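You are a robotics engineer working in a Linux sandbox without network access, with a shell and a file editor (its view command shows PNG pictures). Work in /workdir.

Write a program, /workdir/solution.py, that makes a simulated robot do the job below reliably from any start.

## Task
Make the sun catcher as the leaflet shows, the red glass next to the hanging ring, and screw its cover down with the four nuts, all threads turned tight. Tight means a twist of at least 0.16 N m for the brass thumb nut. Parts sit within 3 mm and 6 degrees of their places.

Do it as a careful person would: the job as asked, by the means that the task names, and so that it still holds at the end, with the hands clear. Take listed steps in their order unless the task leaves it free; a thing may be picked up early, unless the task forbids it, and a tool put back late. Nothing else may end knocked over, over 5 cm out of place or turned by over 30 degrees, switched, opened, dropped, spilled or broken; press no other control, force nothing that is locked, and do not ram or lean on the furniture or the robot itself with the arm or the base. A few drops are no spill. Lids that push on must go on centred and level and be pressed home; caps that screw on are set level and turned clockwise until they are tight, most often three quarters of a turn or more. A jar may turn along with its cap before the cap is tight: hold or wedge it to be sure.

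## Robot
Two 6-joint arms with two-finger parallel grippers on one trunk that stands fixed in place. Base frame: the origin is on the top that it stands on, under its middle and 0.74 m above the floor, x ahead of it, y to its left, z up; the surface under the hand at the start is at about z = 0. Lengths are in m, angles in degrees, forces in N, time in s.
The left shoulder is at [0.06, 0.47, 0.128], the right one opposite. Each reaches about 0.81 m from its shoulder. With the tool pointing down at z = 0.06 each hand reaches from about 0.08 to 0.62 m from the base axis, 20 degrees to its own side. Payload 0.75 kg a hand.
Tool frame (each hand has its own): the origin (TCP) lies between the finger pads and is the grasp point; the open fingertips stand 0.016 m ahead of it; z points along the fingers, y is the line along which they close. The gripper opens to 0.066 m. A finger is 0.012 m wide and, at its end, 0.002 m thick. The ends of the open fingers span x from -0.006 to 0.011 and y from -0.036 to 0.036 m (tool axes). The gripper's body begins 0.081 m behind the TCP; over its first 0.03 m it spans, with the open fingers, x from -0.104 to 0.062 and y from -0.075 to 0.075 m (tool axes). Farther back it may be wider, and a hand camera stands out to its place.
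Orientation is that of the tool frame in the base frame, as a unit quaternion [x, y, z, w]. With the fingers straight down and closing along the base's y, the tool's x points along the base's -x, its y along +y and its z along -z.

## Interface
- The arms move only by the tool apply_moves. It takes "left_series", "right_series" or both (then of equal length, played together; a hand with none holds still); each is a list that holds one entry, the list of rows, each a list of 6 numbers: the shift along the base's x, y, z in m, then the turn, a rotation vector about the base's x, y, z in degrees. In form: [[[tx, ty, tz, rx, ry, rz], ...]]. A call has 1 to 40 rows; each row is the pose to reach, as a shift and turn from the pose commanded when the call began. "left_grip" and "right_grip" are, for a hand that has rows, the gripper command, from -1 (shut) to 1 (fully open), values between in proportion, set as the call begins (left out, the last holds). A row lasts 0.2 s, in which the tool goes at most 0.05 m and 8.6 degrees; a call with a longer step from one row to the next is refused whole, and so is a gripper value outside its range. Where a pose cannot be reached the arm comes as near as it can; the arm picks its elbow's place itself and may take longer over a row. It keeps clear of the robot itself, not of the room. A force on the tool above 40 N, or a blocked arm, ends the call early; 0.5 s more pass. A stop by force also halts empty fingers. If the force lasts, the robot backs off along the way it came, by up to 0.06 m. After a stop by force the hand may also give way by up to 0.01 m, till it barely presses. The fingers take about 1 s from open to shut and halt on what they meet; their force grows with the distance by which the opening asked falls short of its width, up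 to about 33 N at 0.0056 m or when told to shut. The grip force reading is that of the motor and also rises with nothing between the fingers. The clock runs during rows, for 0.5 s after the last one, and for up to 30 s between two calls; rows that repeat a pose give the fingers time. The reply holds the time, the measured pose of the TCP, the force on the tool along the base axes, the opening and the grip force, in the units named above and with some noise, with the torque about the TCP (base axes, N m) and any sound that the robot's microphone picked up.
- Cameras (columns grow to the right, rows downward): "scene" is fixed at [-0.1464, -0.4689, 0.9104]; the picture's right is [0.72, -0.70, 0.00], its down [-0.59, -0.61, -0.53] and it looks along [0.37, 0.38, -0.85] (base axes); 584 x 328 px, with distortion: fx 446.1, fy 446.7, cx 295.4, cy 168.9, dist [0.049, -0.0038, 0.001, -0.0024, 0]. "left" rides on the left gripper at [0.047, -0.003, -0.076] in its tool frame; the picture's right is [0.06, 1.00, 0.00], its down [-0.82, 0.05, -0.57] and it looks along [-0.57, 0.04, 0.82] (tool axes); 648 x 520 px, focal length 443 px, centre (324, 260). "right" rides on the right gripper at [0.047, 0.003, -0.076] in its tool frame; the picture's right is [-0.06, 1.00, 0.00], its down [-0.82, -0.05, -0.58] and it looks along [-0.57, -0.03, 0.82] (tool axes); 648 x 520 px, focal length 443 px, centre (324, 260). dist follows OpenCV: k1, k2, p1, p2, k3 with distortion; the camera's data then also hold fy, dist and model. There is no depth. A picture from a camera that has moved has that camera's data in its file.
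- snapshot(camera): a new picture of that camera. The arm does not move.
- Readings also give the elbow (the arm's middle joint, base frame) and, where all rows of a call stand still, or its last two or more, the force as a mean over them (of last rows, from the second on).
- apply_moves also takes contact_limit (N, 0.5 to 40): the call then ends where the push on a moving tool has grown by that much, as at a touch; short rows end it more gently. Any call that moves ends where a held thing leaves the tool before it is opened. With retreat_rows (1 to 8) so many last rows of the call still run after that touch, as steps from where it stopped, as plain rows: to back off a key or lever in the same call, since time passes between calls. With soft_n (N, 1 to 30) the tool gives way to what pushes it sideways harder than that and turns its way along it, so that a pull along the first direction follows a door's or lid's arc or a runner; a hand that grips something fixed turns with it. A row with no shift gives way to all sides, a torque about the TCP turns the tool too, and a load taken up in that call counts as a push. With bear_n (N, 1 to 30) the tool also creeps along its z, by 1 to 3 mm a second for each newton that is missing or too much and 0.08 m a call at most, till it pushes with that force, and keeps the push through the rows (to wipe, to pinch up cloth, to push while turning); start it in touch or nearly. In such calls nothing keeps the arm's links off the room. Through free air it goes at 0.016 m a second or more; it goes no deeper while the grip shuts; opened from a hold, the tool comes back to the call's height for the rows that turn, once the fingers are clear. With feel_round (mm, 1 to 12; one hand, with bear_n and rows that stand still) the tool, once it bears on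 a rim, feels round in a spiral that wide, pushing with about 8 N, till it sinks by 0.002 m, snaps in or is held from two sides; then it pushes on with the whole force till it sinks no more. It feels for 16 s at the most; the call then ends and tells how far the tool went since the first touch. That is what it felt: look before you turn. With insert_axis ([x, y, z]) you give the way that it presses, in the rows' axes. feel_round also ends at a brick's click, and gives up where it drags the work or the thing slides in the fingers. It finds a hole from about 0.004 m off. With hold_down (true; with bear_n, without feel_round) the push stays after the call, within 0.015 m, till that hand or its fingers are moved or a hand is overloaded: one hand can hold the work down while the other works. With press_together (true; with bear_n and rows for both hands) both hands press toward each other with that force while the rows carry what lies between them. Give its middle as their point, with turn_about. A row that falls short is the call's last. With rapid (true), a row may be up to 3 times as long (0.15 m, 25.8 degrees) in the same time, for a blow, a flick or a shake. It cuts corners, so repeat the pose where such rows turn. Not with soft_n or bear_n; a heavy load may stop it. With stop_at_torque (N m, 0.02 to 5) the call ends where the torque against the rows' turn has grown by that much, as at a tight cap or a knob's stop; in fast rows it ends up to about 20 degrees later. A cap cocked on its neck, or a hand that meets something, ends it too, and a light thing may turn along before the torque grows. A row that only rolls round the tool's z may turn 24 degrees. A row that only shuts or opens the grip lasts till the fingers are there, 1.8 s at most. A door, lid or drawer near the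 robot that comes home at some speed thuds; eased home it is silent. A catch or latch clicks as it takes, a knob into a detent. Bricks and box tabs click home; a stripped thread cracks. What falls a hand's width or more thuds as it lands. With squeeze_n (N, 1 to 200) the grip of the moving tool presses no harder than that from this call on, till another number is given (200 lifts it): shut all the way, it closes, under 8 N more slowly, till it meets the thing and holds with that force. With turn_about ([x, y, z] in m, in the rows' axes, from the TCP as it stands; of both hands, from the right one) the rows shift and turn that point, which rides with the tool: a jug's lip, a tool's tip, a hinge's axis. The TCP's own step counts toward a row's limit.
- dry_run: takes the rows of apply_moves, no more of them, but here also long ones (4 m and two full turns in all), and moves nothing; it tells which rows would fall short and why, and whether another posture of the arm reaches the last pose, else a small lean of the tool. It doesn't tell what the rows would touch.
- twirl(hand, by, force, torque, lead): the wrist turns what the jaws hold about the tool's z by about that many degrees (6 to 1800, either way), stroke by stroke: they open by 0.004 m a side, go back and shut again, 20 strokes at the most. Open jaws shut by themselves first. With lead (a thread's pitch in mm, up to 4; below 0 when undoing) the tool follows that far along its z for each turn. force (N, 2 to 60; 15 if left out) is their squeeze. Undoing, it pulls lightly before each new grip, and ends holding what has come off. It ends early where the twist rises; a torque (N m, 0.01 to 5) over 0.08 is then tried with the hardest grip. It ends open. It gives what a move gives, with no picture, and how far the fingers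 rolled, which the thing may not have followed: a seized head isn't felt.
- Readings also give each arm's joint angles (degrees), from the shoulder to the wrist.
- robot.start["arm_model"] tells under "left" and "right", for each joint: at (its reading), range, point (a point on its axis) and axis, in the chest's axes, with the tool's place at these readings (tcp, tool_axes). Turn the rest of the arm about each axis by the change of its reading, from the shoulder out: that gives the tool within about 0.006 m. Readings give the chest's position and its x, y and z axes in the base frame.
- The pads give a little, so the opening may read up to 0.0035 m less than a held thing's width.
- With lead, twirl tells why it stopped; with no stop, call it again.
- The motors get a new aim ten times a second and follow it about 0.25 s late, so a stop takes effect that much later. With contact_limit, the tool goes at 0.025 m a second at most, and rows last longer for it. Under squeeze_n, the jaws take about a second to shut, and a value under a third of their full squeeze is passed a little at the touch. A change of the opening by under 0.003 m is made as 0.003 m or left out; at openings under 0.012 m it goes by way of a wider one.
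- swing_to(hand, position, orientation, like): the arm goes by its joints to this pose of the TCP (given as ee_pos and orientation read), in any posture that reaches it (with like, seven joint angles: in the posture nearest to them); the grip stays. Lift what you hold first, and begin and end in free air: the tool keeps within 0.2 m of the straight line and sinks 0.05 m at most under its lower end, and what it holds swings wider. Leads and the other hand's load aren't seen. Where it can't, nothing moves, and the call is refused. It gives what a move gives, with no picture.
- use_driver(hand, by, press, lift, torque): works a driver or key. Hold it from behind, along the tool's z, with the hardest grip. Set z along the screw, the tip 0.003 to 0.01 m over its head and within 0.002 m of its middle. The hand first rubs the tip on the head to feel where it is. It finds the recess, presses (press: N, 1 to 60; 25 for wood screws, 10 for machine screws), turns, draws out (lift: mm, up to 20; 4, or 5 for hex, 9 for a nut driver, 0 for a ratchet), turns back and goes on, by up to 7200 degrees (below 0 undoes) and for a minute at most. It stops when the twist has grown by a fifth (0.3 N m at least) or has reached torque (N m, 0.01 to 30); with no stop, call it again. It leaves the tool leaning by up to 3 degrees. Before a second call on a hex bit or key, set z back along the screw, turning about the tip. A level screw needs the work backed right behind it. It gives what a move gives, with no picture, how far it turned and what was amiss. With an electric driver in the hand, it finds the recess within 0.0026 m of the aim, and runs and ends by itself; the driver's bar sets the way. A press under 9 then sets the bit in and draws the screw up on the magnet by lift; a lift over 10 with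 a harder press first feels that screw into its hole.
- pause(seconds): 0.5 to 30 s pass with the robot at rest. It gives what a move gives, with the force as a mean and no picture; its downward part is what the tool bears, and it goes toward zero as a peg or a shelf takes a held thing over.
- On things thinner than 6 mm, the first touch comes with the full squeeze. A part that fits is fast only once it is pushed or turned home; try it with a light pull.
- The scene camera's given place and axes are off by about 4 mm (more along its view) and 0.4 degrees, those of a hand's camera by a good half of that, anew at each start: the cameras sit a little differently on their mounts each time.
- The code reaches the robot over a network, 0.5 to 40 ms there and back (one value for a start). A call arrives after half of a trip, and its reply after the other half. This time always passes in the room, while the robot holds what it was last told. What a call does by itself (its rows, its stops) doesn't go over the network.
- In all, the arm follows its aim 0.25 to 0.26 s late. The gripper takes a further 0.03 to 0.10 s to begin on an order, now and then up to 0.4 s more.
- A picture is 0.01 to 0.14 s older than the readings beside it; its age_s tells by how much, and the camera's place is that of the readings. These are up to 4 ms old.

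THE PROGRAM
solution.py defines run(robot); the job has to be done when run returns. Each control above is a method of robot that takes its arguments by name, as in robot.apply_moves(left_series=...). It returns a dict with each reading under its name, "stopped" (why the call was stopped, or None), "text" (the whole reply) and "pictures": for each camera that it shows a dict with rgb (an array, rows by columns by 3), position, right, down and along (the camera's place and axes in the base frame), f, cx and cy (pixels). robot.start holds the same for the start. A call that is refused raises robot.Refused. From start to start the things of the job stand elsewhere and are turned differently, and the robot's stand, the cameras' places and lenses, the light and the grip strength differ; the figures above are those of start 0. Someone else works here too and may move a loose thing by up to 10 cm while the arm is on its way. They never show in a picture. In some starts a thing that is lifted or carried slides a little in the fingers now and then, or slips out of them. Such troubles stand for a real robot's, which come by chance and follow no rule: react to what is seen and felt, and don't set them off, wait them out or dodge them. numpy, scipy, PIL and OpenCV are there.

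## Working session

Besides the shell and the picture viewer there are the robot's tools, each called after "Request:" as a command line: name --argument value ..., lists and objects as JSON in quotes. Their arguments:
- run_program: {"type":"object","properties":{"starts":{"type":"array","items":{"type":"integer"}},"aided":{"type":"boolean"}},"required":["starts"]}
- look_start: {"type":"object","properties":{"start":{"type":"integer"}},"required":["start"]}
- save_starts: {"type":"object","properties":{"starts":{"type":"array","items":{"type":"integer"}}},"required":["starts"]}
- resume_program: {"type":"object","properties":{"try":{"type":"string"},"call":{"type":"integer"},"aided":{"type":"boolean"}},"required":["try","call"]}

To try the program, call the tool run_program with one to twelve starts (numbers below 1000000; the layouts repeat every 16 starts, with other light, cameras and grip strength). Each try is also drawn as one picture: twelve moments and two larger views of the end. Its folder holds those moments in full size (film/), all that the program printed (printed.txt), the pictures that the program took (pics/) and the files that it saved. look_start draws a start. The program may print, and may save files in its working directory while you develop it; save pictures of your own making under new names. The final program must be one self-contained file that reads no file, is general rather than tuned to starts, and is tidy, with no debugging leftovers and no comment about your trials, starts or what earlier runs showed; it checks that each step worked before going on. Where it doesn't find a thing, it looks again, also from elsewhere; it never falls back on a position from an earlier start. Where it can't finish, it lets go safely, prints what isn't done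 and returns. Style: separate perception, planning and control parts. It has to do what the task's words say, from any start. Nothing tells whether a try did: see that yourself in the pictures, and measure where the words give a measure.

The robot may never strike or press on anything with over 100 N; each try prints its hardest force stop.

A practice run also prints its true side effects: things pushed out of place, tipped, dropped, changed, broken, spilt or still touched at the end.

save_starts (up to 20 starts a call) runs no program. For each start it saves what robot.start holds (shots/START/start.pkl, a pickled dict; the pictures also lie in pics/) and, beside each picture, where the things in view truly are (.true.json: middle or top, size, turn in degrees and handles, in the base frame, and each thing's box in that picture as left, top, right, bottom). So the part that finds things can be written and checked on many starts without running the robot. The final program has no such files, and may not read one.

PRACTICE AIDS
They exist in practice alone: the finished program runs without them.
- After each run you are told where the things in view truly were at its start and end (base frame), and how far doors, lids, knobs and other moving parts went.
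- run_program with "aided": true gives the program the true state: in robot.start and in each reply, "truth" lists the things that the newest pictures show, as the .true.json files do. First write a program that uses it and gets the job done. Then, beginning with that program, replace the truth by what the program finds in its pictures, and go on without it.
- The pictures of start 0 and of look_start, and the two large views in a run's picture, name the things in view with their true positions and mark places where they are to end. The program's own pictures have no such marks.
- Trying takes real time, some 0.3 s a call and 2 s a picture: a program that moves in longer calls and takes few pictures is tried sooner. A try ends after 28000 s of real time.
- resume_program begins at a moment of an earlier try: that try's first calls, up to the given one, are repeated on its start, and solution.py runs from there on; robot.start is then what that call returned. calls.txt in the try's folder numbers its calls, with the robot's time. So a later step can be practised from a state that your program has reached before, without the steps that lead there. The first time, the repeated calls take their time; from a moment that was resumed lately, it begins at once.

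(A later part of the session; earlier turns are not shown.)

```bash
cd /workdir && cat src/35_bench.py src/40_planning.py
```

```text
@dataclass
class Lead:
    """A place where a loose part of some kind was seen."""

    kind: str
    position: np.ndarray
    doubt: float


class Bench:
    """What is known about the things on the table."""

    CELL = 0.01
    GRID = np.stack(np.meshgrid(np.arange(0.0, 0.55, CELL), np.arange(-0.45, 0.451, CELL), 0.0), axis=-1)[:, :, 0]
    TRACKING = np.r_[3 * MM, 3 * MM, 0.4 * MM, 0.12 * DEG, 0.12 * DEG, 1 * DEG]

    def __init__(self):
        self.frame = None
        self.leaflet = None
        self.done = []
        self.leads = []
        self.table_shade = {}
        self.bare = np.full(self.GRID.shape[:2], 0.45)

    # ---- the frame and what is on it

    @property
    def top(self):
        """The plate that shows on top of the work, and its pose in the frame's axes."""
        if COVER_SLOT in self.done:
            return COVER, COVER_SLOT.places[0]
        return frame_with([slot.number for slot in self.done]), np.eye(4)

    def position(self, slot):
        return (self.frame @ slot.places[0])[:3, 3]

    def hull(self, slot):
        corners = apply(self.frame @ slot.places[0], SEATED[slot.kind].corners)
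        return np.r_[corners, corners + THREAD_LENGTH * UP] if slot.kind == "brass" else corners

    def track(self, view, occluders=()):
        """Follow the frame from where it was; False if it is not seen there."""
        plate, offset = self.top
        occluders = list(occluders) + [self.hull(slot) for slot in self.done if slot.kind == "brass"]
        prior = level_pose(np.r_[self.frame[:2, 3], FRAME_TOP], yaw_of(self.frame)) @ offset
        for shifts in (np.zeros((1, 3)), circle(8 * MM, 6)):
            fits = [fit_pose(plate, [view], shifted(self.frame @ offset, shift), self.TRACKING, reaches, occluders, shifted(prior, shift))
                    for shift in shifts for reaches in ((6, 3, 2), (22, 15, 10, 6, 3, 2))]
            fit = max(fits, key=lambda fit: fit.count)
            if fit.support > 0.55 and fit.count > 50 and abs(fit.position[2] - prior[2, 3]) < 5 * MM and tilt_of(fit.place) < 2 * DEG:
                self.frame = fit.place @ inverse(offset)
                return True
        return False

    def seat_of(self, kind, place):
        """The slot in which a part with this pose sits and is to stay, or None."""
        slots = NUT_SLOTS if kind == "brass" else [slot for slot in self.done if slot.kind == kind]
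        near = (slot for slot in slots if np.all(np.abs(self.position(slot) - place[:3, 3]) < [5 * MM, 5 * MM, 11 * MM]))
        return next(near, None) if tilt_of(place) < 45 * DEG else None

    def on_frame(self, position):
        return flat_distance(position, self.frame[:3, 3]) < RING_CIRCLE + RING_RADIUS

    def sits(self, view, slot):
        """Whether the view shows the slot's part in its place; None if it hardly shows that place."""
        if slot.kind == "brass":
            return self.nut_on_stud(view, slot) is not None
        if slot == COVER_SLOT:
            cover = fit_pose(COVER, [view], self.frame @ slot.places[0], FREE, (5, 3, 2))
            return cover.support > 0.7 and abs(cover.position[2] - COVER_TOP) < 2.5 * MM and tilt_of(cover.place) < 2.5 * DEG
        shape, place = SEATED[slot.kind], self.frame @ slot.places[0]
        nearer = [other for other in self.done if other != slot and other.kind != "cover"
                  and flat_distance(self.position(other), view.eye) < flat_distance(place[:3, 3], view.eye)]
        occluders = [self.hull(other) for other in nearer]
        snug = fit_pose(shape, [view], place, np.r_[[0.5 * MM] * 3, 0.3 * DEG, 0.3 * DEG, 1 * DEG], (7, 4, 3, 2), occluders)
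        if snug.in_sight < 0.5:
            return None
        pixels = view.project(apply(snug.place, circle(7.5 * MM, 12, shape.corners[:, 2].max())))[None]
        painted = np.mean(shape.paint.likeness(sample(view.hsv, pixels)) > 0.3)
        away = inverse(place) @ snug.place
        return snug.support > 0.55 and painted > 0.3 and np.linalg.norm(away[:3, 3]) < 2.5 * MM and tilt_of(away) < 5 * DEG

    def nut_on_stud(self, view, slot):
        """The middle of the nut that the view shows on the slot's stud, right way up; or None."""
        guess = shifted(self.frame @ slot.places[0], THREAD_LENGTH / 2 * UP)
        spread = np.r_[2 * MM, 2 * MM, 4 * MM, [1 * DEG] * 3]
        fit = refit(SOLIDS["brass"], [view], guess, spread, around((3, 0, 0, 0, 0, 0), (0, 3, 0, 0, 0, 0), (0, 0, 3, 0, 0, 0)))
        there = fit.support > 0.5 and fit.in_sight > 0.5 and flat_distance(fit.position, guess[:3, 3]) < 5 * MM
        return fit.position if there and not shows_collar(view, fit.place) else None

    # ---- loose parts and bare table

    def explained(self, view):
        """The mask of the studs, the ring and the parts that are in their places."""
        hulls = [self.hull(slot) for slot in self.done if slot.kind != "cover"]
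        hulls.append(apply(self.frame, circle(RING_RADIUS, 8) + heading(0) * RING_CIRCLE))
        for stud in circle(STUD_CIRCLE, 4, phase=EIGHTH):
            hulls.append(apply(self.frame, stud + np.r_[circle(STUD_RADIUS, 4), circle(STUD_RADIUS, 4, STUD_TOP - FRAME_TOP)]))
        mask = np.zeros_like(view.fingers)
        for hull in hulls:
            view.fill(mask, hull, 2)
        return mask

    def on_leaflet(self, position):
        if self.leaflet is None:
            return False
        x, y, _ = apply(inverse(self.leaflet), position)
        return x > -5 * MM and abs(y) < LEAFLET_WIDTH / 2 + 0.5 * x

    def notice(self, view):
        """Note the loose parts and the bare table that an empty hand's view shows."""
        explained = self.explained(view)
        for kind, solid in SOLIDS.items():
            for blob in find_blobs(view, solid):
                column, row = blob.pixel.astype(int)
                if blob.doubt < 1.0 and not explained[row, column] and not self.on_leaflet(blob.position):
                    self.add_lead(Lead(kind, blob.position, blob.doubt))
        for blob in find_blobs(view, COVER, COVER_STORED_TOP):
            if blob.doubt < 1.0 and not self.on_frame(blob.position) and not self.on_leaflet(blob.position):
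                self.add_lead(Lead("cover", blob.position, blob.doubt))
        seen = shades(view, self.GRID.reshape(-1, 3)).reshape(self.GRID.shape)
        off = np.linalg.norm(seen - self.table_shade[view.model], axis=-1)
        self.bare = np.where(np.isnan(off), self.bare, 0.7 * self.bare + 0.3 * (off < 0.055))

    def add_lead(self, lead):
        same = [old for old in self.leads if old.kind == lead.kind and flat_distance(old.position, lead.position) < 0.025]
        if all(lead.doubt < old.doubt + 0.15 for old in same):
            self.forget(lead.kind, lead.position, 0.025)
            self.leads.append(lead)

    def forget(self, kind, position, radius=0.03):
        self.leads = [lead for lead in self.leads if lead.kind != kind or flat_distance(lead.position, position) >= radius]

    def learn_table(self, views):
        """Take the table's colour, as this camera sees it, from round the frame."""
        points = np.r_[self.frame[:2, 3], 0.0] + circle(PLATE_RADIUS + 0.02, 60)
        self.table_shade[views[0].model] = np.nanmedian(np.concatenate([shades(view, points) for view in views]), axis=0)

    def bare_spots(self):
        """Places on the table, and how far round each it looks bare."""
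        radii = cv2.distanceTransform((self.bare > 0.5).astype(np.uint8), cv2.DIST_L2, 5) * self.CELL
        return self.GRID.reshape(-1, 3), radii.ravel()
# ======================================================================
# Planning: where to look from, how to grip and which way to go
# ======================================================================

SAFE_HEIGHT = 50 * MM  # fingers and their load cross the table above this
EASY_REACH = 0.57  # from a shoulder to its wrist, seen from above
WANTED_ROOM, LEAST_ROOM = 25 * MM, 6 * MM

# Stances of a hand that looks at a point: how far behind it, how high, and its pitch.
WIDE = [(0.09, 0.22, 0), (0.18, 0.17, -18), (0.0, 0.21, 18)]
NEAR = [(0.03, 0.15, 0), (0.1, 0.13, -18)]
CLOSE = [(0.015, 0.09, 0), (0.05, 0.085, -22), (-0.015, 0.09, 22), (0.08, 0.075, -40)]
ASIDE = [(0.2, 0.11, -28), (0.22, 0.14, -22)]


def hand_points():
    """Points on the outside of the gripper's body and wrist, in the tool frame."""
    points = [circle(0.04, 8, z) for z in (-0.17, -0.24)]
    for (low, high), half, z in itertools.product([(-0.104, 0.075)], [0.028], (-0.081, -0.12)):
        points += [np.linspace((low, y, z), (high, y, z), 8) for y in (-half, 0.0, half)]
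    for y, z in itertools.product((-0.075, 0.075), (-0.081, -0.11)):
        points.append(np.linspace((-0.04, y, z), (0.04, y, z), 5))
    return np.concatenate(points)


HAND = hand_points()
FINGERS = np.concatenate([finger_corners(0.045, side) for side in (-1, 1)])


@dataclass(frozen=True)
class Grip:
    """A pose of the tool in a part's axes, the width between the fingers, and what speaks against it."""

    tool: np.ndarray
    width: float
    cost: float


@dataclass(frozen=True)
class Part:
    """A kind of part as the hands see it.

    The fingers open by spare more than a grip is wide. The part goes into its slot only from
    a hand that leans by less than lean against it.
    """

    kind: str
    shape: object
    spare: float
    lean: float
    grips: list


@dataclass
class Load:
    """A part in the fingers, its pose in the tool frame, and where it lay."""

    part: Part
    held: np.ndarray
    origin: np.ndarray = None

    def corners(self, tool):
        return apply(tool @ self.held, self.part.shape.corners)

    @property
    def fits(self):
        """Whether the part can go into its slot as it is held; a wedge has to be held by its parallel faces."""
        square = self.part.kind not in WEDGES or abs(self.held[1, 0]) > 0.9
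        return square and -self.held[2, 2] > np.cos(self.part.lean)


def grips_at(point, turns, width, pad=PAD_MIDDLE, pitches=(0, 10, -10, 20, -20, 30, -30), beyond=0.0):
    """Grips with the fingertips this far beyond point, and the place pad along the tool's x on it."""
    return [Grip(hand_pose(point, turn, pitch * DEG) @ pose((-pad, 0, beyond - FINGER_TIP)), width, abs(pitch) / 10)
            for turn, pitch in itertools.product(turns, pitches)]


def corner_grips(tips):
    """Grips on a slanting face of a wedge and on the corner across from it, for where there is little room."""
    outer = SOLIDS["red"].corners[1:3] * [1, 1, 0]
    grips = []
    for sign, (corner, opposite) in ((1, outer), (-1, outer[::-1])):
        across = heading(sign * (EIGHTH / 2 + np.pi / 2))
        width = (opposite - corner) @ across
        grips += grips_at(tips + corner + across * width / 2, sign * EIGHTH / 2 + np.array([0, np.pi]), width)
    return grips


def make_parts():
    """The parts and their grips. The steeply pitched ones are for a part that has fallen over."""
    square, eighths, twelfths = np.array([0.5, -0.5]) * np.pi, np.arange(8) * EIGHTH, np.arange(12) * 30 * DEG
    tips, middle, fallen = (GLASS_HEIGHT / 2 - 8 * MM) * UP, np.zeros(3), (-62, 54, -74, 66, -86, 78)
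    wedge, sun, nut = WEDGE_OUTER - WEDGE_INNER, 2 * SUN_APOTHEM, 2 * NUT_RADIUS
    wedge_grips = grips_at(tips, square, wedge) + corner_grips(tips) + grips_at(middle, square, wedge, pitches=fallen, beyond=-MM)
    sun_grips = grips_at(tips, eighths, sun) + grips_at(middle, eighths, sun, pitches=fallen, beyond=4 * MM)
    nut_grips = (grips_at((NUT_HEIGHT / 2 - 9 * MM) * UP, twelfths, nut, pad=0.0)
                 + grips_at(middle, twelfths, nut, pitches=(*fallen, -92, 86, -146, 138), beyond=2 * MM))
    hub_grips = [grip for angle in eighths[[0, 3, 4, 7]] + EIGHTH / 2
                 for grip in grips_at(heading(angle) * 27.5 * MM - 9 * MM * UP, square + angle, 18 * MM, pitches=[0])]
    parts = [Part(colour, SOLIDS[colour], 11 * MM, 23 * DEG, wedge_grips) for colour in WEDGES]
    parts += [Part("amber", SOLIDS["amber"], 11 * MM, 23 * DEG, sun_grips), Part("brass", SOLIDS["brass"], 11 * MM, 6 * DEG, nut_grips),
              Part("cover", COVER, 16 * MM, 23 * DEG, hub_grips)]
    return {part.kind: part for part in parts}


PARTS = make_parts()


def crowding(room):
    return max(0.0, 1 - room / WANTED_ROOM) * 6


class Planner:
    """Chooses poses and routes that the arms reach and that keep the hands off everything."""

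    def __init__(self, arms, bench):
        self.arms, self.bench = arms, bench
        self.posts = [((0.0, 0.0), 0.05, 0.08), ((0.0, 0.0), 0.035, 2.0)]
        for arm in arms:
            self.posts += [(arm.kin.shoulder[:2], 0.09, 0.08), (arm.kin.shoulder[:2], 0.06, 0.19)]

    # ---- room and reach

    def distance(self, points):
        """How near the points come to the mast, the arms' bases and the leaflet."""
        gaps = [np.maximum(np.linalg.norm(points[:, :2] - middle, axis=1) - radius, points[:, 2] - top)
                for middle, radius, top in self.posts]
        if self.bench.leaflet is not None:
            x, y, z = apply(inverse(self.bench.leaflet), points).T
            lean = np.arctan2(LEAFLET_DEPTH / 2, LEAFLET_HEIGHT)
            face = (np.abs(x - LEAFLET_DEPTH / 2) - LEAFLET_DEPTH / 2) * np.cos(lean) + z * np.sin(lean)
            gaps.append(np.maximum(face, np.abs(y) - LEAFLET_WIDTH / 2 - 0.01))
        return np.min(gaps, axis=0)

    @property
    def clutter(self):
        """The height of what may still lie about on the table."""
        return 0.015 if COVER_SLOT in self.bench.done else 0.03

    def room(self, tool, load=None):
        body, rest = apply(tool, HAND), [apply(tool, FINGERS)] + ([load.corners(tool)] if load else [])
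        floor = self.clutter
        if self.bench.frame is not None:
            floor = np.where(np.linalg.norm(body[:, :2] - self.bench.frame[:2, 3], axis=1) < RING_CIRCLE, STUD_TOP, floor)
        return min(self.distance(np.concatenate([body] + rest)).min(), (body[:, 2] - floor).min())

    @staticmethod
    def stretch(arm, point):
        return flat_distance(arm.kin.shoulder, point)

    def arm_for(self, position, goal=None, empty=False):
        """The arm that gets at position; of two that do, the one nearer to goal."""
        goal = position if goal is None else goal
        arms = [arm for arm in self.arms if not (empty and arm.load)]
        return min(arms, key=lambda arm: (max(self.stretch(arm, position), EASY_REACH), self.stretch(arm, goal)))

    @staticmethod
    def raised(tool, load=None):
        lowest = min(apply(tool, FINGERS)[:, 2].min(), load.corners(tool)[:, 2].min() if load else np.inf)
        return shifted(tool, max(0.0, SAFE_HEIGHT - lowest) * UP)

    @staticmethod
    def parking(arm):
        side = np.sign(arm.kin.shoulder[1])
        return hand_pose(arm.kin.shoulder * [1, 1, 0] + [0.24, -0.13 * side, 0.08 if arm.load else 0.17], -side * 35 * DEG)

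    # ---- routes

    @staticmethod
    def postures(arm, tools, margin):
        result, q = [], arm.q
        for tool in tools:
            q = arm.model.posture(tool, q, margin)
            if q is None:
                return None
            result.append(q)
        return result

    def route(self, arm, target, margin):
        """Postures that lead up, across and down to target, or None."""
        load = arm.load
        first, last = self.raised(arm.tool, load), self.raised(target, load)
        ends = self.postures(arm, [last, target], margin)
        if ends is None:
            return None
        ends = (self.postures(arm, [first], 0.0) or [arm.q]) + ends
        side, height = np.sign(arm.kin.shoulder[1]), max(first[2, 3], last[2, 3], 0.09)
        ways = [[]]
        for x, y in ((0.27, 0.2), (0.27, 0.1), (0.3, 0.3)):
            hub = arm.model.posture(hand_pose((x, y * side, height), -side * 50 * DEG), arm.q)
            if hub is not None:
                arrive, leave = (np.r_[hub[:5], end[5]] for end in ends[:2])
                ways += [[(arrive + leave) / 2], [arrive, leave]]
        wanted = min(WANTED_ROOM, self.room(first, load), self.room(last, load)) - 4 * MM
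        best, most = None, -np.inf
        for way in ways:
            stops = [ends[0], *way, ends[1]]
            room = min(self.room(arm.model.tool(arm.kin.between(a, b, share)), load)
                       for a, b in itertools.pairwise(stops) for share in np.linspace(0, 1, 14))
            if room > most:
                best, most = stops, room
            if room >= wanted:
                break
        if most < min(wanted, LEAST_ROOM):
            return None
        stops = [arm.q] + best + [ends[2]]
        return [b for a, b in itertools.pairwise(stops) if np.abs(b - a).max() > 0.2 * DEG] or [ends[2]]

    def first_feasible(self, arm, options, margin=1.0):
        """Of (choice, tool poses) options, the first choice that the arm can carry out, and the route to it."""
        trials = 0
        for choice, tools in options:
            onward = self.postures(arm, tools, margin)
            route = self.route(arm, tools[0], margin) if onward else None
            if route:
                if arm.can_follow(route + onward[1:]):
                    return choice, route
                trials += 1
                if trials > 80:
                    break
        raise Trouble(f"the {arm.side} hand finds no way there")

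    # ---- looking

    def viewpoint(self, arm, point, stances, unlike=(), facing=None):
        """The route to a pose that shows point, from another side than the views in unlike."""
        out = np.arctan2(*(point - arm.kin.shoulder)[1::-1])
        facing = out if facing is None else facing
        options = []
        for (rank, (back, height, pitch)), yaw in itertools.product(enumerate(stances), facing + np.arange(18) * 20 * DEG):
            tool = hand_pose(np.r_[point[:2], height] - back * heading(yaw), yaw, pitch * DEG)
            room = self.room(tool, arm.load)
            alike = sum(max(0.0, 1 - abs(wrap(yaw - np.arctan2(*-view.tool[1::-1, 0]))) / (60 * DEG)) for view in unlike)
            if room > LEAST_ROOM + 5 * MM and self.stretch(arm, apply(tool, -0.2 * UP)) > 0.13:
                options.append((abs(wrap(yaw - facing)) + 1.5 * rank + 5 * alike + crowding(room - 0.01), tool))
        options.sort(key=lambda option: option[0])
        return self.first_feasible(arm, ((None, [tool]) for _, tool in options))[1]

    def search_spots(self, near):
        """Points that between them show all of the table within reach, the nearest first."""
        spots = [np.array([x, y, 0.0]) for x in (0.03, 0.22, 0.41) for y in np.arange(-3, 4) * 0.17]
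        spots = [spot for spot in spots if self.distance(spot[None])[0] > 0.02]
        return sorted(spots, key=lambda spot: flat_distance(spot, near))

    # ---- gripping and placing

    def placings(self, arm, load, places, reach=EASY_REACH):
        """(cost, place) for the places to which the arm can easily bring its load, the best first."""
        result = []
        for place in places:
            tool = place @ inverse(load.held)
            wrist = apply(tool, -0.2 * UP)
            room, stretch = self.room(tool, load), self.stretch(arm, wrist)
            if room > LEAST_ROOM and stretch < reach:
                twist = abs(wrap(np.arctan2(*-tool[1::-1, 0]) - np.arctan2(*(wrist - arm.kin.shoulder)[1::-1])))
                if twist < 160 * DEG:
                    result.append((crowding(room) + twist / 3 + 10 * max(0.0, stretch - 0.5), place))
        return sorted(result, key=lambda placing: placing[0])

    def grasp(self, arm, part, lying, places, failed):
        """A grip on the part where it lies, and the route: if possible one that serves to place it, and unlike the failed ones."""
        options = []
        for grip in part.grips:
            tool, load = lying @ grip.tool, Load(part, inverse(grip.tool))
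            before = tool @ pose((0, 0, -16 * MM))
            room = min(self.room(tool), self.room(before))
            if room > LEAST_ROOM and abs(tool[2, 1]) < np.sin(32 * DEG):
                placings = self.placings(arm, load, places) if load.fits else []
                alike = sum(np.linalg.norm(difference(grip.tool, other.tool)[3:]) < 25 * DEG for other in failed)
                cost = grip.cost + crowding(room) + 8 * tool[2, 1] ** 2 + abs(difference(tool, arm.tool)[5]) / 5 + 5 * alike
                inward = shifted(tool, 2 * MM * unit((arm.kin.shoulder - tool[:3, 3]) * [1, 1, 0]))
                options.append((cost + (placings[0][0] if placings else 8), grip, [before, tool, inward]))
        options.sort(key=lambda option: option[0])
        return self.first_feasible(arm, (option[1:] for option in options))

    def placing(self, arm, places):
        """The best of the places for the arm's load and the route to above it."""
        options = []
        for _, place in self.placings(arm, arm.load, places, EASY_REACH + 0.012):
            tool = place @ inverse(arm.load.held)
            options.append((place, [self.raised(tool, arm.load), tool]))
        return self.first_feasible(arm, options)

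    def resting_attitude(self, load):
        """The load's pose on the table at the origin, as nearly upright as the hand can lean."""
        places = []
        for pitch in np.radians(np.arange(-42, 35, 2)):
            attitude = pose(turn=(hand_pose(UP, 0.0, pitch) @ load.held)[:3, :3])
            place = shifted(attitude, -apply(attitude, load.part.shape.corners)[:, 2].min() * UP)
            if apply(place @ inverse(load.held), HAND)[:, 2].min() > self.clutter + LEAST_ROOM + MM:
                places.append(place)
        return min(places, key=tilt_of)

    def resting_places(self, arm, goal):
        """Poses on bare table for the arm's load, from which the arm that suits goal can take it."""
        attitude, taker = self.resting_attitude(arm.load), self.arm_for(goal)
        radius = np.linalg.norm(arm.load.part.shape.corners[:, :2], axis=1).max() + 12 * MM
        spots, bare = self.bench.bare_spots()
        others = [(self.bench.frame[:3, 3], PLATE_RADIUS)] + [(lead.position, 0.025) for lead in self.bench.leads]
        for middle, size in others:
            bare = np.minimum(bare, np.linalg.norm(spots[:, :2] - middle[:2], axis=1) - size)
        room = self.distance(spots + 0.1 * UP)
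        own, taken = (np.linalg.norm(spots[:, :2] - each.kin.shoulder[:2], axis=1) for each in (arm, taker))
        cost = (40 * np.maximum(0, radius + 0.015 - bare) + 30 * np.maximum(0, 0.12 - room) + 10 * (taken > EASY_REACH - 0.005)
                + 20 * np.maximum(0, np.maximum(own, taken) - 0.53) + np.linalg.norm(spots - goal, axis=1))
        fit = np.flatnonzero((bare > radius) & (room > 0.07) & (own < EASY_REACH - 0.005) & (own > 0.2))
        for i in fit[np.argsort(cost[fit])][:12]:
            yield [level_pose(spots[i], k * 30 * DEG) @ attitude for k in range(12)]
        yield [arm.load.origin]

    # ---- turning a nut

    @staticmethod
    def astride(middle, tool):
        """The upright pose, facing as tool does, with the fingertips beside a nut whose middle is there."""
        return hand_pose(middle + (FINGER_TIP - 2 * MM) * UP, np.arctan2(*-tool[1::-1, 0]))

    def sweep(self, arm, middle, span):
        """Two wrist angles, up to span apart, between which the hand can turn above a nut, and the route to there."""
        tool = self.astride(middle, arm.tool)
        angles = np.radians(np.arange(-165, 166, 15))
        postures = (arm.model.posture(tool @ pose(turn=turn * UP), arm.q, 0.3) for turn in (0.0, np.pi))
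        q = next((q for q in postures if q is not None), None)
        if q is None:
            raise Trouble(f"the {arm.side} hand does not reach the stud")
        tools = [arm.model.tool(arm.kin.rolled(q, angle)) for angle in angles]
        rooms = np.array([self.room(tool) for tool in tools])
        ends = [(first, last) for first, last in itertools.combinations(range(len(angles)), 2)
                if last - first >= 7 and (last - first) % 3 == 1 and angles[last] - angles[first] < span + DEG
                and rooms[first:last + 1].min() > 2 * LEAST_ROOM]
        ends.sort(key=lambda pair: (pair[0] - pair[1], abs(angles[pair[0]] - arm.wrist)))
        return self.first_feasible(arm, ((angles[[first, last]], [self.raised(tools[first])] + tools[first:last:3] + [tools[last]])
                                         for first, last in ends), 0.3)

    def spare_roll(self, arm):
        """How far the wrist can turn clockwise from where it is, half a turn at most."""
        for turn in np.radians(np.arange(10, 181, 10)):
            q = arm.kin.rolled(arm.q, arm.wrist + turn)
            if not arm.kin.allowed(q) or self.room(arm.model.tool(q)) < WANTED_ROOM:
                break
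        return turn - 10 * DEG
```

```bash
cd /workdir && cat src/50_control.py
```

```text
# ======================================================================
# Control: moving one arm
# ======================================================================


def in_rows(steps):
    return np.c_[steps[:, :3], np.degrees(steps[:, 3:])]


class Slack:
    """Where the soft joints come to rest against their command, learnt while moving.

    A joint rests at command + bias + sag * lever, less a friction against its last
    direction that grows with the lever.
    """

    SAG = np.array([0.0, 2.3, 1.7, 0.0, 0.0, 0.0]) * DEG
    FRICTION = np.array([0.3, 0.05, 0.1, 0.08, 0.08, 0.2]) * DEG
    LOADED_FRICTION = np.array([0.0, 1.2, 1.1, 0.0, 0.0, 0.0]) * DEG
    JITTER = np.array([0.14, 0.25, 0.28, 0.13, 0.23, 0.23]) * DEG

    def __init__(self):
        self.state = np.c_[np.zeros(6), self.SAG, self.FRICTION, self.LOADED_FRICTION]
        self.covariance = np.array([np.diag([0.2, 1.5, 0.1, 0.5]) ** 2 * DEG ** 2] * 6)

    @staticmethod
    def terms(levers, directions):
        return np.c_[np.ones(6), levers, -directions, -directions * np.abs(levers)]

    def expected(self, levers, directions):
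        return (self.state * self.terms(levers, directions)).sum(axis=1)

    def learn(self, levers, directions, rest):
        terms = self.terms(levers, directions)
        surprise = rest - self.expected(levers, directions)
        for j in np.flatnonzero(np.abs(directions) > 0.9):
            self.covariance[j, 0, 0] += (0.2 * self.JITTER[j]) ** 2
            spread = self.covariance[j] @ terms[j]
            gain = spread / (terms[j] @ spread + self.JITTER[j] ** 2)
            self.state[j] += gain * np.clip(surprise[j], -1.5 * DEG, 1.5 * DEG)
            self.covariance[j] -= np.outer(gain, spread)


class Arm:
    """One arm, addressed by the true pose of its tool."""

    MAX_ROWS = 40
    TWIST_STEP = 12 * DEG

    def __init__(self, robot, side):
        self.robot, self.side = robot, side
        self.kin = Kinematics(robot.start, side)
        self.model = Calibration(self.kin, robot.start["pictures"][side], side)
        self.slack = Slack()
        self.q = self.kin.home.copy()
        self.load = None
        self.frictions = []
        self.read(robot.start)
        self.lose_track()

    # ---- readings

    def read(self, reply):
        self.reply = reply
        self.opening = reply[self.side + "_grip_width"]
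        self.squeeze = reply[self.side + "_grip_force"]
        self.force = np.array(reply.get(self.side + "_mean force", reply[self.side + "_wrist_force"]))
        self.torque = np.array(reply[self.side + "_ft_torque"])
        q = np.radians(reply[self.side + "_joint angles"])[self.kin.JOINTS]
        tool = pose(reply[self.side + "_ee_pos"], Rotation.from_quat(reply[self.side + "_orientation"]).as_matrix())
        rough, jacobian = self.kin.jacobian(q)
        weights = 1 / np.array([0.1 * MM] * 3 + [0.06 * DEG] * 3)
        rows = np.vstack([jacobian * weights[:, None], np.eye(6) / (0.06 * DEG)])
        wanted = np.r_[difference(tool, rough) * weights, np.zeros(6)]
        self.q = q + np.linalg.lstsq(rows, wanted, rcond=None)[0]
        return reply

    @property
    def tool(self):
        return self.model.tool(self.q)

    @property
    def wrist(self):
        return self.kin.clockwise * self.q[5]

    @property
    def twist(self):
        """The torque against a clockwise roll, with the wrist's own friction in it."""
        return -self.torque @ self.tool[:3, 2]

    def order(self, control, **arguments):
        try:
            return self.read(control(**arguments))
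        except self.robot.Refused as refusal:
            raise Trouble(f"the {self.side} arm refused: {refusal}") from None

    def look(self):
        picture = self.robot.snapshot(camera=self.side)["pictures"][self.side]
        self.q = self.model.joints_of_picture(picture, self.q)
        return View(picture, self.model, self.q.copy(), self.opening)

    def hulls(self, view):
        """What this hand hides in a view of the other hand's camera."""
        if view.model is self.model:
            return []
        fingers = [finger_corners(self.opening + grow, side) for side in (-1, 1) for grow in (-4 * MM, 4 * MM)]
        return [apply(self.tool, corners) for corners in fingers + [HAND]]

    # ---- free motion

    def lose_track(self):
        """The robot has changed the commanded pose by itself: go on from a guess at it."""
        self.command = self.kin.forward(self.q - self.slack.expected(self.kin.levers(self.q), np.zeros(6)))
        self.synced = False

    def sync(self):
        """Make the commanded pose known again. Only in free air."""
        aim = self.q - self.slack.expected(self.kin.levers(self.q), np.zeros(6))
        tool = self.kin.forward(aim)
        like = np.zeros(7)
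        like[self.kin.JOINTS] = np.degrees(aim)
        self.order(self.robot.swing_to, hand=self.side, position=tool[:3, 3].tolist(), like=like.tolist(),
                   orientation=Rotation.from_matrix(tool[:3, :3]).as_quat().tolist())
        self.command, self.synced = tool, True

    def trace(self, postures, step):
        """Joint rows through the postures, at most step apart and easing out at the end."""
        rows, first = [], self.q
        for last in postures:
            probe = [self.kin.forward(self.kin.between(first, last, s)) for s in np.linspace(0, 1, 5)]
            steps = np.array([difference(b, a) for a, b in itertools.pairwise(probe)])
            length = 4 * max(np.linalg.norm(steps[:, :3], axis=1).max(),
                             np.linalg.norm(steps[:, 3:], axis=1).max() * step / (6.5 * DEG), 1e-6)
            count = int(np.ceil(length / step))
            shares = list(np.arange(1, count + 1) / count)
            if last is postures[-1]:
                shares[-1:-1] = [1 - rest / length for rest in (12 * MM, 5 * MM, 1.5 * MM) if rest < 0.7 * length / count]
            rows += [self.kin.between(first, last, s) for s in shares]
            first = last
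        return rows

    def aims(self, rows):
        """Commands that bring the joints to these rows, and the joints' last directions."""
        commands, directions, reached = [], np.zeros(6), self.q.copy()
        for q in rows:
            travel = q - reached
            moving = np.abs(travel) > 0.06 * DEG
            directions = np.where(moving, np.sign(travel), directions)
            reached = np.where(moving, q, reached)
            commands.append(self.kin.forward(q - self.slack.expected(self.kin.levers(q), directions)))
        return commands, directions

    def send(self, commands, **options):
        """Play commanded poses; the command is unknown afterward if the call ended early."""
        spaced, last = [], self.command
        for command in commands:
            step = difference(command, last)
            count = int(max(np.linalg.norm(step[:3]) / 0.048, np.linalg.norm(step[3:]) / (8.4 * DEG))) + 1
            spaced += [nudged(last, step * (i + 1) / count) for i in range(count)]
            last = command
        while spaced:
            count = min(len(spaced), self.MAX_ROWS)
            while np.abs(np.diff([difference(c, self.command)[3:] for c in spaced[:count]], axis=0)).max(initial=0) > 1:
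                count -= 1
            steps = np.array([difference(c, self.command) for c in spaced[:count]])
            if not self.call(in_rows(steps), **options):
                return False
            self.command, spaced = spaced[count - 1], spaced[count:]
        return True

    def can_follow(self, postures):
        """Ask the robot whether it would get through these postures."""
        rows = self.trace(postures, 0.05)
        steps = np.array([difference(c, self.command) for c in self.aims(rows[::-1][::len(rows) // 30 + 1][::-1])[0]])
        for last, step in itertools.pairwise(steps[:, 3:]):
            if np.linalg.norm(step - last) > np.pi:
                step -= 2 * np.pi * unit(step)
        try:
            reply = self.robot.dry_run(**{self.side + "_series": [in_rows(steps).tolist()]})
        except self.robot.Refused:
            return False
        return "fall short" not in reply["text"]

    def call(self, rows, opening=None, **options):
        """Play rows; False if the call ended early."""
        options[self.side + "_series"] = [np.asarray(rows, float).tolist()]
        if opening is not None:
            options[self.side + "_grip"] = float(np.clip(2 * opening / FULL_OPENING - 1, -1, 1))
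        self.order(self.robot.apply_moves, **options)
        if self.reply["stopped"] or "out of reach" in self.reply["text"]:
            self.lose_track()
            return False
        return True

    def follow(self, postures, step=0.03, free=True, **options):
        """Move through joint postures. free says that nothing is touched on the way."""
        if free and not self.synced:
            self.sync()
        rows = self.trace(postures, step)
        commands, directions = self.aims(rows)
        if not self.send(commands, **options):
            raise Trouble(f"the {self.side} arm was stopped: {self.reply['stopped'] or 'out of reach'}")
        if free:
            commanded = self.kin.solve(self.command, self.q)
            self.slack.learn(self.kin.levers(self.q), directions, self.q - commanded)

    def move(self, *targets, **options):
        """Move the tool through true poses."""
        postures, q = [], self.q
        for target in targets:
            q = self.model.posture(target, q, 0.05)
            if q is None:
                raise Trouble(f"the {self.side} arm cannot reach {np.round(target[:3, 3], 3)}")
            postures.append(q)
        self.follow(postures, **options)

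    def settle(self, target, tolerance, tries=4, **options):
        """Move to target until each tool axis is within its tolerance."""
        for _ in range(tries):
            self.move(target, **options)
            if np.all(np.abs(apply(inverse(target), self.tool[:3, 3])) < tolerance):
                return True
        return False

    # ---- in touch with things

    def grip(self, opening, **options):
        self.call(np.zeros((2, 6)), opening=opening, **options)

    @property
    def holds(self):
        return self.load is not None and self.opening > 5 * MM

    def press(self, rows=3, **options):
        """Bear down where the tool is."""
        self.call(np.zeros((rows, 6)), **options)
        self.lose_track()

    def sink(self, depth):
        """Straight down from where the tool is, slowly."""
        if depth > 1 * MM:
            self.move(shifted(self.tool, -depth * UP), step=0.004, free=False)

    def roll(self, by, pace, sink=0.0, **options):
        """Turn the wrist alone, clockwise from above if by is above 0; True if a torque ends that early."""
        whole = np.r_[-sink * UP, self.command[:3, 2] * by]
        if self.call(in_rows(np.linspace(0, 1, int(abs(by) / pace) + 2)[1:, None] * whole), **options):
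            self.command = nudged(self.command, whole)
        return "torque" in (self.reply["stopped"] or "")

    def wind(self, wrist):
        """Bring the wrist to this angle. Only in free air."""
        if not self.synced:
            self.sync()
        if abs(wrist - self.wrist) > 5 * DEG:
            self.roll(wrist - self.wrist, 20 * DEG)

    def feel_friction(self):
        """Roll on a little in free air, to learn the wrist's own friction."""
        for _ in range(2):
            self.roll(self.TWIST_STEP, self.TWIST_STEP / 2.9)
            self.frictions.append(self.twist)

    def twists(self, last):
        """Roll on in short steps up to this wrist angle; after each, the twist beyond the wrist's own friction."""
        while self.wrist + self.TWIST_STEP < last:
            self.roll(self.TWIST_STEP, self.TWIST_STEP / 2.9)
            yield self.twist - np.mean(self.frictions)

    def rise(self, height):
        """Straight up, slowly at first."""
        marks = [mark for mark in (4 * MM, 12 * MM, 24 * MM, 40 * MM) if mark < height - 2 * MM]
        self.call([[0, 0, z, 0, 0, 0] for z in marks + [height]])
        self.lose_track()

    def let_go(self, spare=8 * MM, height=55 * MM):
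        self.load = None
        self.grip(self.opening + spare)
        self.rise(height)
```

```bash
cd /workdir && sed -n 1,330p src/60_job.py
```

```text
# ======================================================================
# Control: the job, step by step
# ======================================================================

IN_HAND = np.r_[2 * MM, 3 * MM, 3 * MM, 5 * DEG, 4 * DEG, 3 * DEG]
TURN = 2 * np.pi
SNUG, TIGHT, AMPLY_TIGHT = 0.07, 0.16, 0.3  # twists in N m
LOOSE_GAP = 0.3 * MM  # between a nut and the cover, till all four are on
NUT_SPARE = 20 * MM
STILL = np.r_[[2 * MM] * 3, [2 * DEG] * 3]

# The views that calibrate an arm: its turn from straight out, then the stance.
CALIBRATING = [(0, (0.12, 0.22, 0)), (0, (0.2, 0.1, -25)), (-70, (0.01, 0.1, 0)), (0, (0.0, 0.09, 0)),
               (0, (0.03, 0.15, 10)), (70, (0.01, 0.1, 0)), (130, (0.02, 0.12, 10))]


def shows_tight(twists):
    """Whether a run of twists has made a nut tight. Once the pads slip over its corners, the twist rises and falls."""
    over = np.flatnonzero(np.greater(twists, TIGHT))
    return len(over) > 1 and (max(twists) > AMPLY_TIGHT or len(twists) - over[0] > 5)


class Job:
    TRIES = 7

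    def __init__(self, robot):
        self.robot = robot
        self.arms = [Arm(robot, "right"), Arm(robot, "left")]
        self.bench = Bench()
        self.planner = Planner(self.arms, self.bench)
        self.ready = False
        self.last_seen = None
        self.failed_grips = []
        self.gaps = {}
        self.tight = {}  # for each tight nut, how far it turned before it felt so

    # ---- getting about and looking

    def park(self, arm):
        target = self.planner.parking(arm)
        if np.linalg.norm(arm.tool[:3, 3] - target[:3, 3]) > 0.04:
            arm.follow(self.planner.first_feasible(arm, [(None, [target])])[1])

    def give_way_to(self, arm):
        for other in self.arms:
            if other is not arm:
                self.park(other)

    def look(self, arm):
        view = arm.look()
        if self.ready and arm.load is None:
            self.bench.notice(view)
        return view

    def look_at(self, arm, point, stances, unlike=(), facing=None):
        self.give_way_to(arm)
        arm.follow(self.planner.viewpoint(arm, point, stances, unlike, facing), opening=FULL_OPENING)
        return self.look(arm)

    def search(self, near):
        """Views of the table, from near outward, each with its arm and the point looked at."""
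        for spot in [np.r_[near[:2], 0.0]] + self.planner.search_spots(near):
            arm = self.planner.arm_for(spot, empty=True)
            try:
                yield arm, spot, self.look_at(arm, spot, WIDE)
            except Trouble:
                continue

    def find_frame(self, near):
        """Find the frame anew, and tell from its ring how it is turned."""
        plate, offset = self.bench.top
        for arm, spot, view in self.search(near):
            fit = find_plate(plate, view, spot, FRAME_TOP + offset[2, 3], 0.14)
            views, evidence = [], np.zeros(8)
            while fit and fit.support > 0.7 and len(views) < 4:
                place = in_eighths(fit.place, views[-1][1]) if views else fit.place
                views.append((view, place))
                evidence += ring_evidence(view, place @ inverse(offset))
                if len(views) > 1 and np.diff(np.sort(evidence))[-1] > 0.35:
                    self.bench.frame = place @ inverse(offset) @ level_pose((0, 0, 0), evidence.argmax() * EIGHTH)
                    return
                try:
                    view = self.look_at(arm, place[:3, 3], NEAR + WIDE, [seen for seen, _ in views[1:]])
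                except Trouble:
                    break
                fit = find_plate(plate, view, place[:3, 3], FRAME_TOP + offset[2, 3], 0.06)
        raise Trouble("the frame is nowhere to be seen")

    # ---- getting ready

    def calibrate(self, arm):
        """Fit the arm's calibration to views of the frame; return the frame and the views."""
        middle = self.bench.frame[:3, 3]
        out = np.arctan2(*(middle - arm.kin.shoulder)[1::-1])
        views, sightings = [], []
        for turn, stance in CALIBRATING:
            try:
                view = self.look_at(arm, middle, [stance], facing=out + turn * DEG * np.sign(arm.kin.shoulder[1]))
            except Trouble:
                continue
            fit = find_plate(FRAME, view, middle, FRAME_TOP, 0.06)
            if fit and fit.support > 0.75:
                views.append(view)
                sightings.append((view.q, view.to_camera @ in_eighths(fit.place, self.bench.frame)))
        if len(views) < 4:
            raise Trouble(f"the {arm.side} camera saw the frame too seldom")
        frame = arm.model.fit(sightings)
        if frame is None:
            raise Trouble(f"the {arm.side} camera's views of the frame disagree")
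        return frame, views

    def get_ready(self):
        """Find the frame, calibrate both arms on it, and look the table over."""
        for arm in self.arms:
            self.park(arm)
        self.find_frame(np.array([0.3, 0.0, 0.0]) if self.bench.frame is None else self.bench.frame[:3, 3])
        frames, views = zip(*(self.calibrate(arm) for arm in self.arms))
        frame = link([arm.model for arm in self.arms], frames)
        if frame is None:
            raise Trouble("the two cameras disagree on where the frame is")
        everything = sum(views, [])
        for view in everything:
            view.update()
        evidence = sum(ring_evidence(view, frame) for view in everything)
        self.bench.frame = frame @ level_pose((0, 0, 0), evidence.argmax() * EIGHTH)
        self.bench.leaflet = locate_leaflet(everything)
        for arm, own in zip(self.arms[::-1], views[::-1]):
            self.bench.learn_table(own)
            for x, y in ((0.4, 0.24), (0.24, 0.26), (0.08, 0.25), (0.14, 0.06)):
                try:
                    everything.append(self.look_at(arm, np.array([x, y * np.sign(arm.kin.shoulder[1]), 0.0]), WIDE))
                except Trouble:
                    continue
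        self.bench.leaflet = locate_leaflet(everything)
        for view in everything:
            self.bench.notice(view)
        self.ready = True
        return True

    # ---- finding and taking a part

    def examine(self, arm, kind, position):
        """The pose of the part that seems to lie at position, from close by; or None."""
        solid, views = SOLIDS[kind], []
        for _ in range(3):
            views.append(self.look_at(arm, position, CLOSE, views))
            blob = nearest_blob(views[-1], solid, position, 0.04)
            if blob is None and len(views) == 1:
                continue
            position = position if blob is None else blob.position
            if len(views) > 1:
                fit = find_solid(solid, views, position, 0.03)
                if fit is None or fit.support < 0.45:
                    return None
                allowance = -0.04 if tilt_of(fit.place) > 45 * DEG else 0.08 * (kind == "brass")
                if fit.support + allowance > (0.84 if len(views) == 2 else 0.7):
                    break
        else:
            return None
        if kind != "brass":
            return fit.place
        if fit.position[2] > COVER_TOP and not any(self.bench.track(view) for view in views):
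            self.find_frame(fit.position)
        return attitude_of_nut(views, fit.place)

    def examine_cover(self, arm, position):
        """The pose of the cover, with its holes on the odd spokes and its x axis between the rails; or None."""
        views, places = [], []
        for stances in (WIDE, NEAR, NEAR, NEAR):
            views.append(self.look_at(arm, position, stances, views[1:]))
            fit = find_plate(COVER, views[-1], position, COVER_STORED_TOP, 0.08)
            if fit is None or fit.support < 0.7:
                return None
            places.append(in_eighths(fit.place, places[0]) if places else fit.place)
            position = fit.position
            holes = sum(map(hole_evidence, views, places))
            if len(views) > 1 and abs(holes) > 1.0:
                places = [place @ level_pose((0, 0, 0), EIGHTH * (holes < 0)) for place in places]
                return places[-1] @ level_pose((0, 0, 0), 2 * EIGHTH * (sum(map(rail_evidence, views, places)) < 0))
        return None

    def best_lead(self, kind, near, tried):
        """The most promising lead. The frame's wood passes for brass or glass, so leads on it come last unless a part was lost."""
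        leads = [lead for lead in self.bench.leads if lead.kind == kind
                 and all(flat_distance(lead.position, old) > 0.025 for old in tried)
                 and min(self.planner.stretch(arm, lead.position) for arm in self.arms) < 0.62]
        return min(leads, default=None, key=lambda lead: flat_distance(lead.position, near) + 0.6 * lead.doubt
                   + (self.last_seen is None and self.bench.on_frame(lead.position)))

    def seek(self, slot):
        """Find a loose part for the slot; return the arm that should take it and its pose."""
        goal, tried = self.bench.position(slot), []
        near = goal if self.last_seen is None else self.last_seen
        searching = None
        while True:
            lead = self.best_lead(slot.kind, near, tried)
            if lead is None:
                searching = searching or self.search(tried[0] if tried else near)
                if next(searching, None) is None:
                    raise Trouble("no such part is to be seen")
                continue
            tried.append(lead.position)
            arm = self.planner.arm_for(lead.position, goal)
            try:
                place = self.examine_cover(arm, lead.position) if slot == COVER_SLOT else self.examine(arm, slot.kind, lead.position)
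            except Trouble:
                place = None
            self.bench.forget(slot.kind, lead.position)
            if place is None:
                continue
            seat = self.bench.seat_of(slot.kind, place)
            if seat is None:
                self.bench.add_lead(Lead(slot.kind, place[:3, 3], 0.0))
                return arm, place
            if seat not in self.bench.done:
                self.bench.done.append(seat)
                self.gaps.setdefault(seat, THREAD_LENGTH)
                raise Trouble(f"{seat} is there already")

    def take(self, arm, slot, lying):
        """Grip the part, lift it, and see how it sits in the fingers."""
        part, places = PARTS[slot.kind], [self.bench.frame @ place for place in slot.places]
        self.last_seen = lying[:3, 3]
        arm.grip(part.grips[0].width + part.spare)
        grip, route = self.planner.grasp(arm, part, lying, places, self.failed_grips)
        arm.follow(route, opening=grip.width + part.spare)
        fit = refit(part.shape, [arm.look()], lying, STILL, around((3, 0, 0, 0, 0, 0), (0, 3, 0, 0, 0, 0)))
        if fit.support < 0.55:
            raise Trouble("the part is no longer where it was")
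        self.failed_grips.append(grip)
        self.close_on(arm, fit.place @ grip.tool, grip.width, part.spare)
        self.failed_grips.pop()
        arm.load = Load(part, inverse(arm.tool) @ fit.place, fit.place)
        self.bench.forget(slot.kind, fit.position)
        arm.move(self.planner.raised(shifted(arm.tool, 0.02 * UP), arm.load), step=0.015, free=False)
        if slot != COVER_SLOT:
            self.check_load(arm, arm.look())

    @staticmethod
    def close_on(arm, target, width, spare):
        """Bring the open fingers to target and shut them on something of this width."""
        arm.settle(target @ pose((0, 0, -12 * MM)), np.array([1.5, 2.0, 2.5]) * MM, step=0.01)
        arm.settle(target, np.array([1.2, 2.0, 1.3]) * MM, tries=2, step=0.006, free=False)
        short = -apply(inverse(target), arm.tool[:3, 3])[2]
        if short > 4.5 * MM:
            raise Trouble("the fingers do not get down beside the part")
        if short > 1.5 * MM:
            arm.move(target @ pose((0, 0, -short - 0.5 * MM)), free=False)
        arm.grip(0.0)
        if abs(arm.opening - width) > 6 * MM:
            arm.grip(width + spare)
            raise Trouble("the fingers did not close on the part's faces")

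    def check_load(self, arm, view):
        """See how the load sits in the fingers now."""
        load = arm.load
        if not arm.holds:
            raise Trouble("the part has left the fingers")
        turns = [(0, 0, 0, 0, 0, 3)] if load.part.kind == "cover" else [(0, 0, 0, 9, 0, 0), (0, 0, 0, 0, 7, 0)]
        starts = around((3, 0, 0, 0, 0, 0), (0, 3, 0, 0, 0, 0), (0, 0, 3, 0, 0, 0), *turns)
        fit = refit(load.part.shape, [view], arm.tool @ load.held, IN_HAND, starts, arm.hulls(view))
        if fit.support < 0.55:
            raise Trouble("the part is not seen in the fingers as it should be")
        load.held = inverse(arm.tool) @ fit.place

    def set_down(self, arm, goal):
        """Put the load on bare table, as nearly upright as may be, where the arm that suits goal can take it."""
        load = arm.load
        self.give_way_to(arm)
        for places in self.planner.resting_places(arm, goal):
            try:
                place, route = self.planner.placing(arm, places)
            except Trouble:
                continue
            arm.follow(route)
            arm.move(shifted(place, 6 * MM * UP) @ inverse(load.held), step=0.015, free=False)
            arm.press(rows=6, bear_n=2, insert_axis=[0, 0, -1])
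            arm.let_go(load.part.spare)
            self.last_seen = place[:3, 3]
            self.bench.add_lead(Lead(load.part.kind, place[:3, 3], 0.0))
            return
        raise Trouble("there is no bare place to put the part down")

    # ---- bringing a part to its slot

    def observe(self, arm, watcher):
        """See through the watcher's camera where the load and the frame are; False if the frame is not there."""
        view = watcher.look()
        self.check_load(arm, view)
        return self.bench.track(view, [arm.load.corners(arm.tool)] + arm.hulls(view))

    def offset(self, arm, place):
        """The step from a place on the frame to the load."""
        return difference(arm.tool @ arm.load.held, self.bench.frame @ place)

    def hover(self, arm, place, height, **options):
        arm.move(shifted(self.bench.frame @ place, height * UP) @ inverse(arm.load.held), **options)

    def bring(self, arm, slot, watcher):
        """Carry the load to above its slot; return its place in the frame's axes, or None if it cannot go in from this hold."""
        for _ in range(3):
            if not arm.load.fits:
                return None
            if watcher is arm:
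                self.give_way_to(arm)
            elif not self.bench.track(watcher.look()):
                self.watch_frame(watcher)
            try:
                place, route = self.planner.placing(arm, [self.bench.frame @ place for place in slot.places])
            except Trouble:
                return None
            place = inverse(self.bench.frame) @ place
            arm.follow(route)
            if self.observe(arm, watcher):
                return place
            self.find_frame(self.bench.frame[:3, 3])
        raise Trouble("the frame does not stay in sight")

    def line_up(self, arm, watcher, place, height):
        """Hold the load this high above its place, as exactly as the arm allows."""
        size = np.linalg.norm(arm.load.part.shape.corners[:, :2], axis=1).max()
        for tolerance in np.array([0.8, 0.9, 1.0, 1.2, 1.4, 1.6]) * MM:
            self.hover(arm, place, height, step=0.012)
            if not self.observe(arm, watcher):
                raise Trouble("the frame is no longer where it was")
            off = self.offset(arm, place)
            if np.hypot(np.linalg.norm(off[:2]), off[5] * size) < tolerance and off[2] < height + 4 * MM:
                return

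    def enter(self, arm, watcher, place, rim):
```

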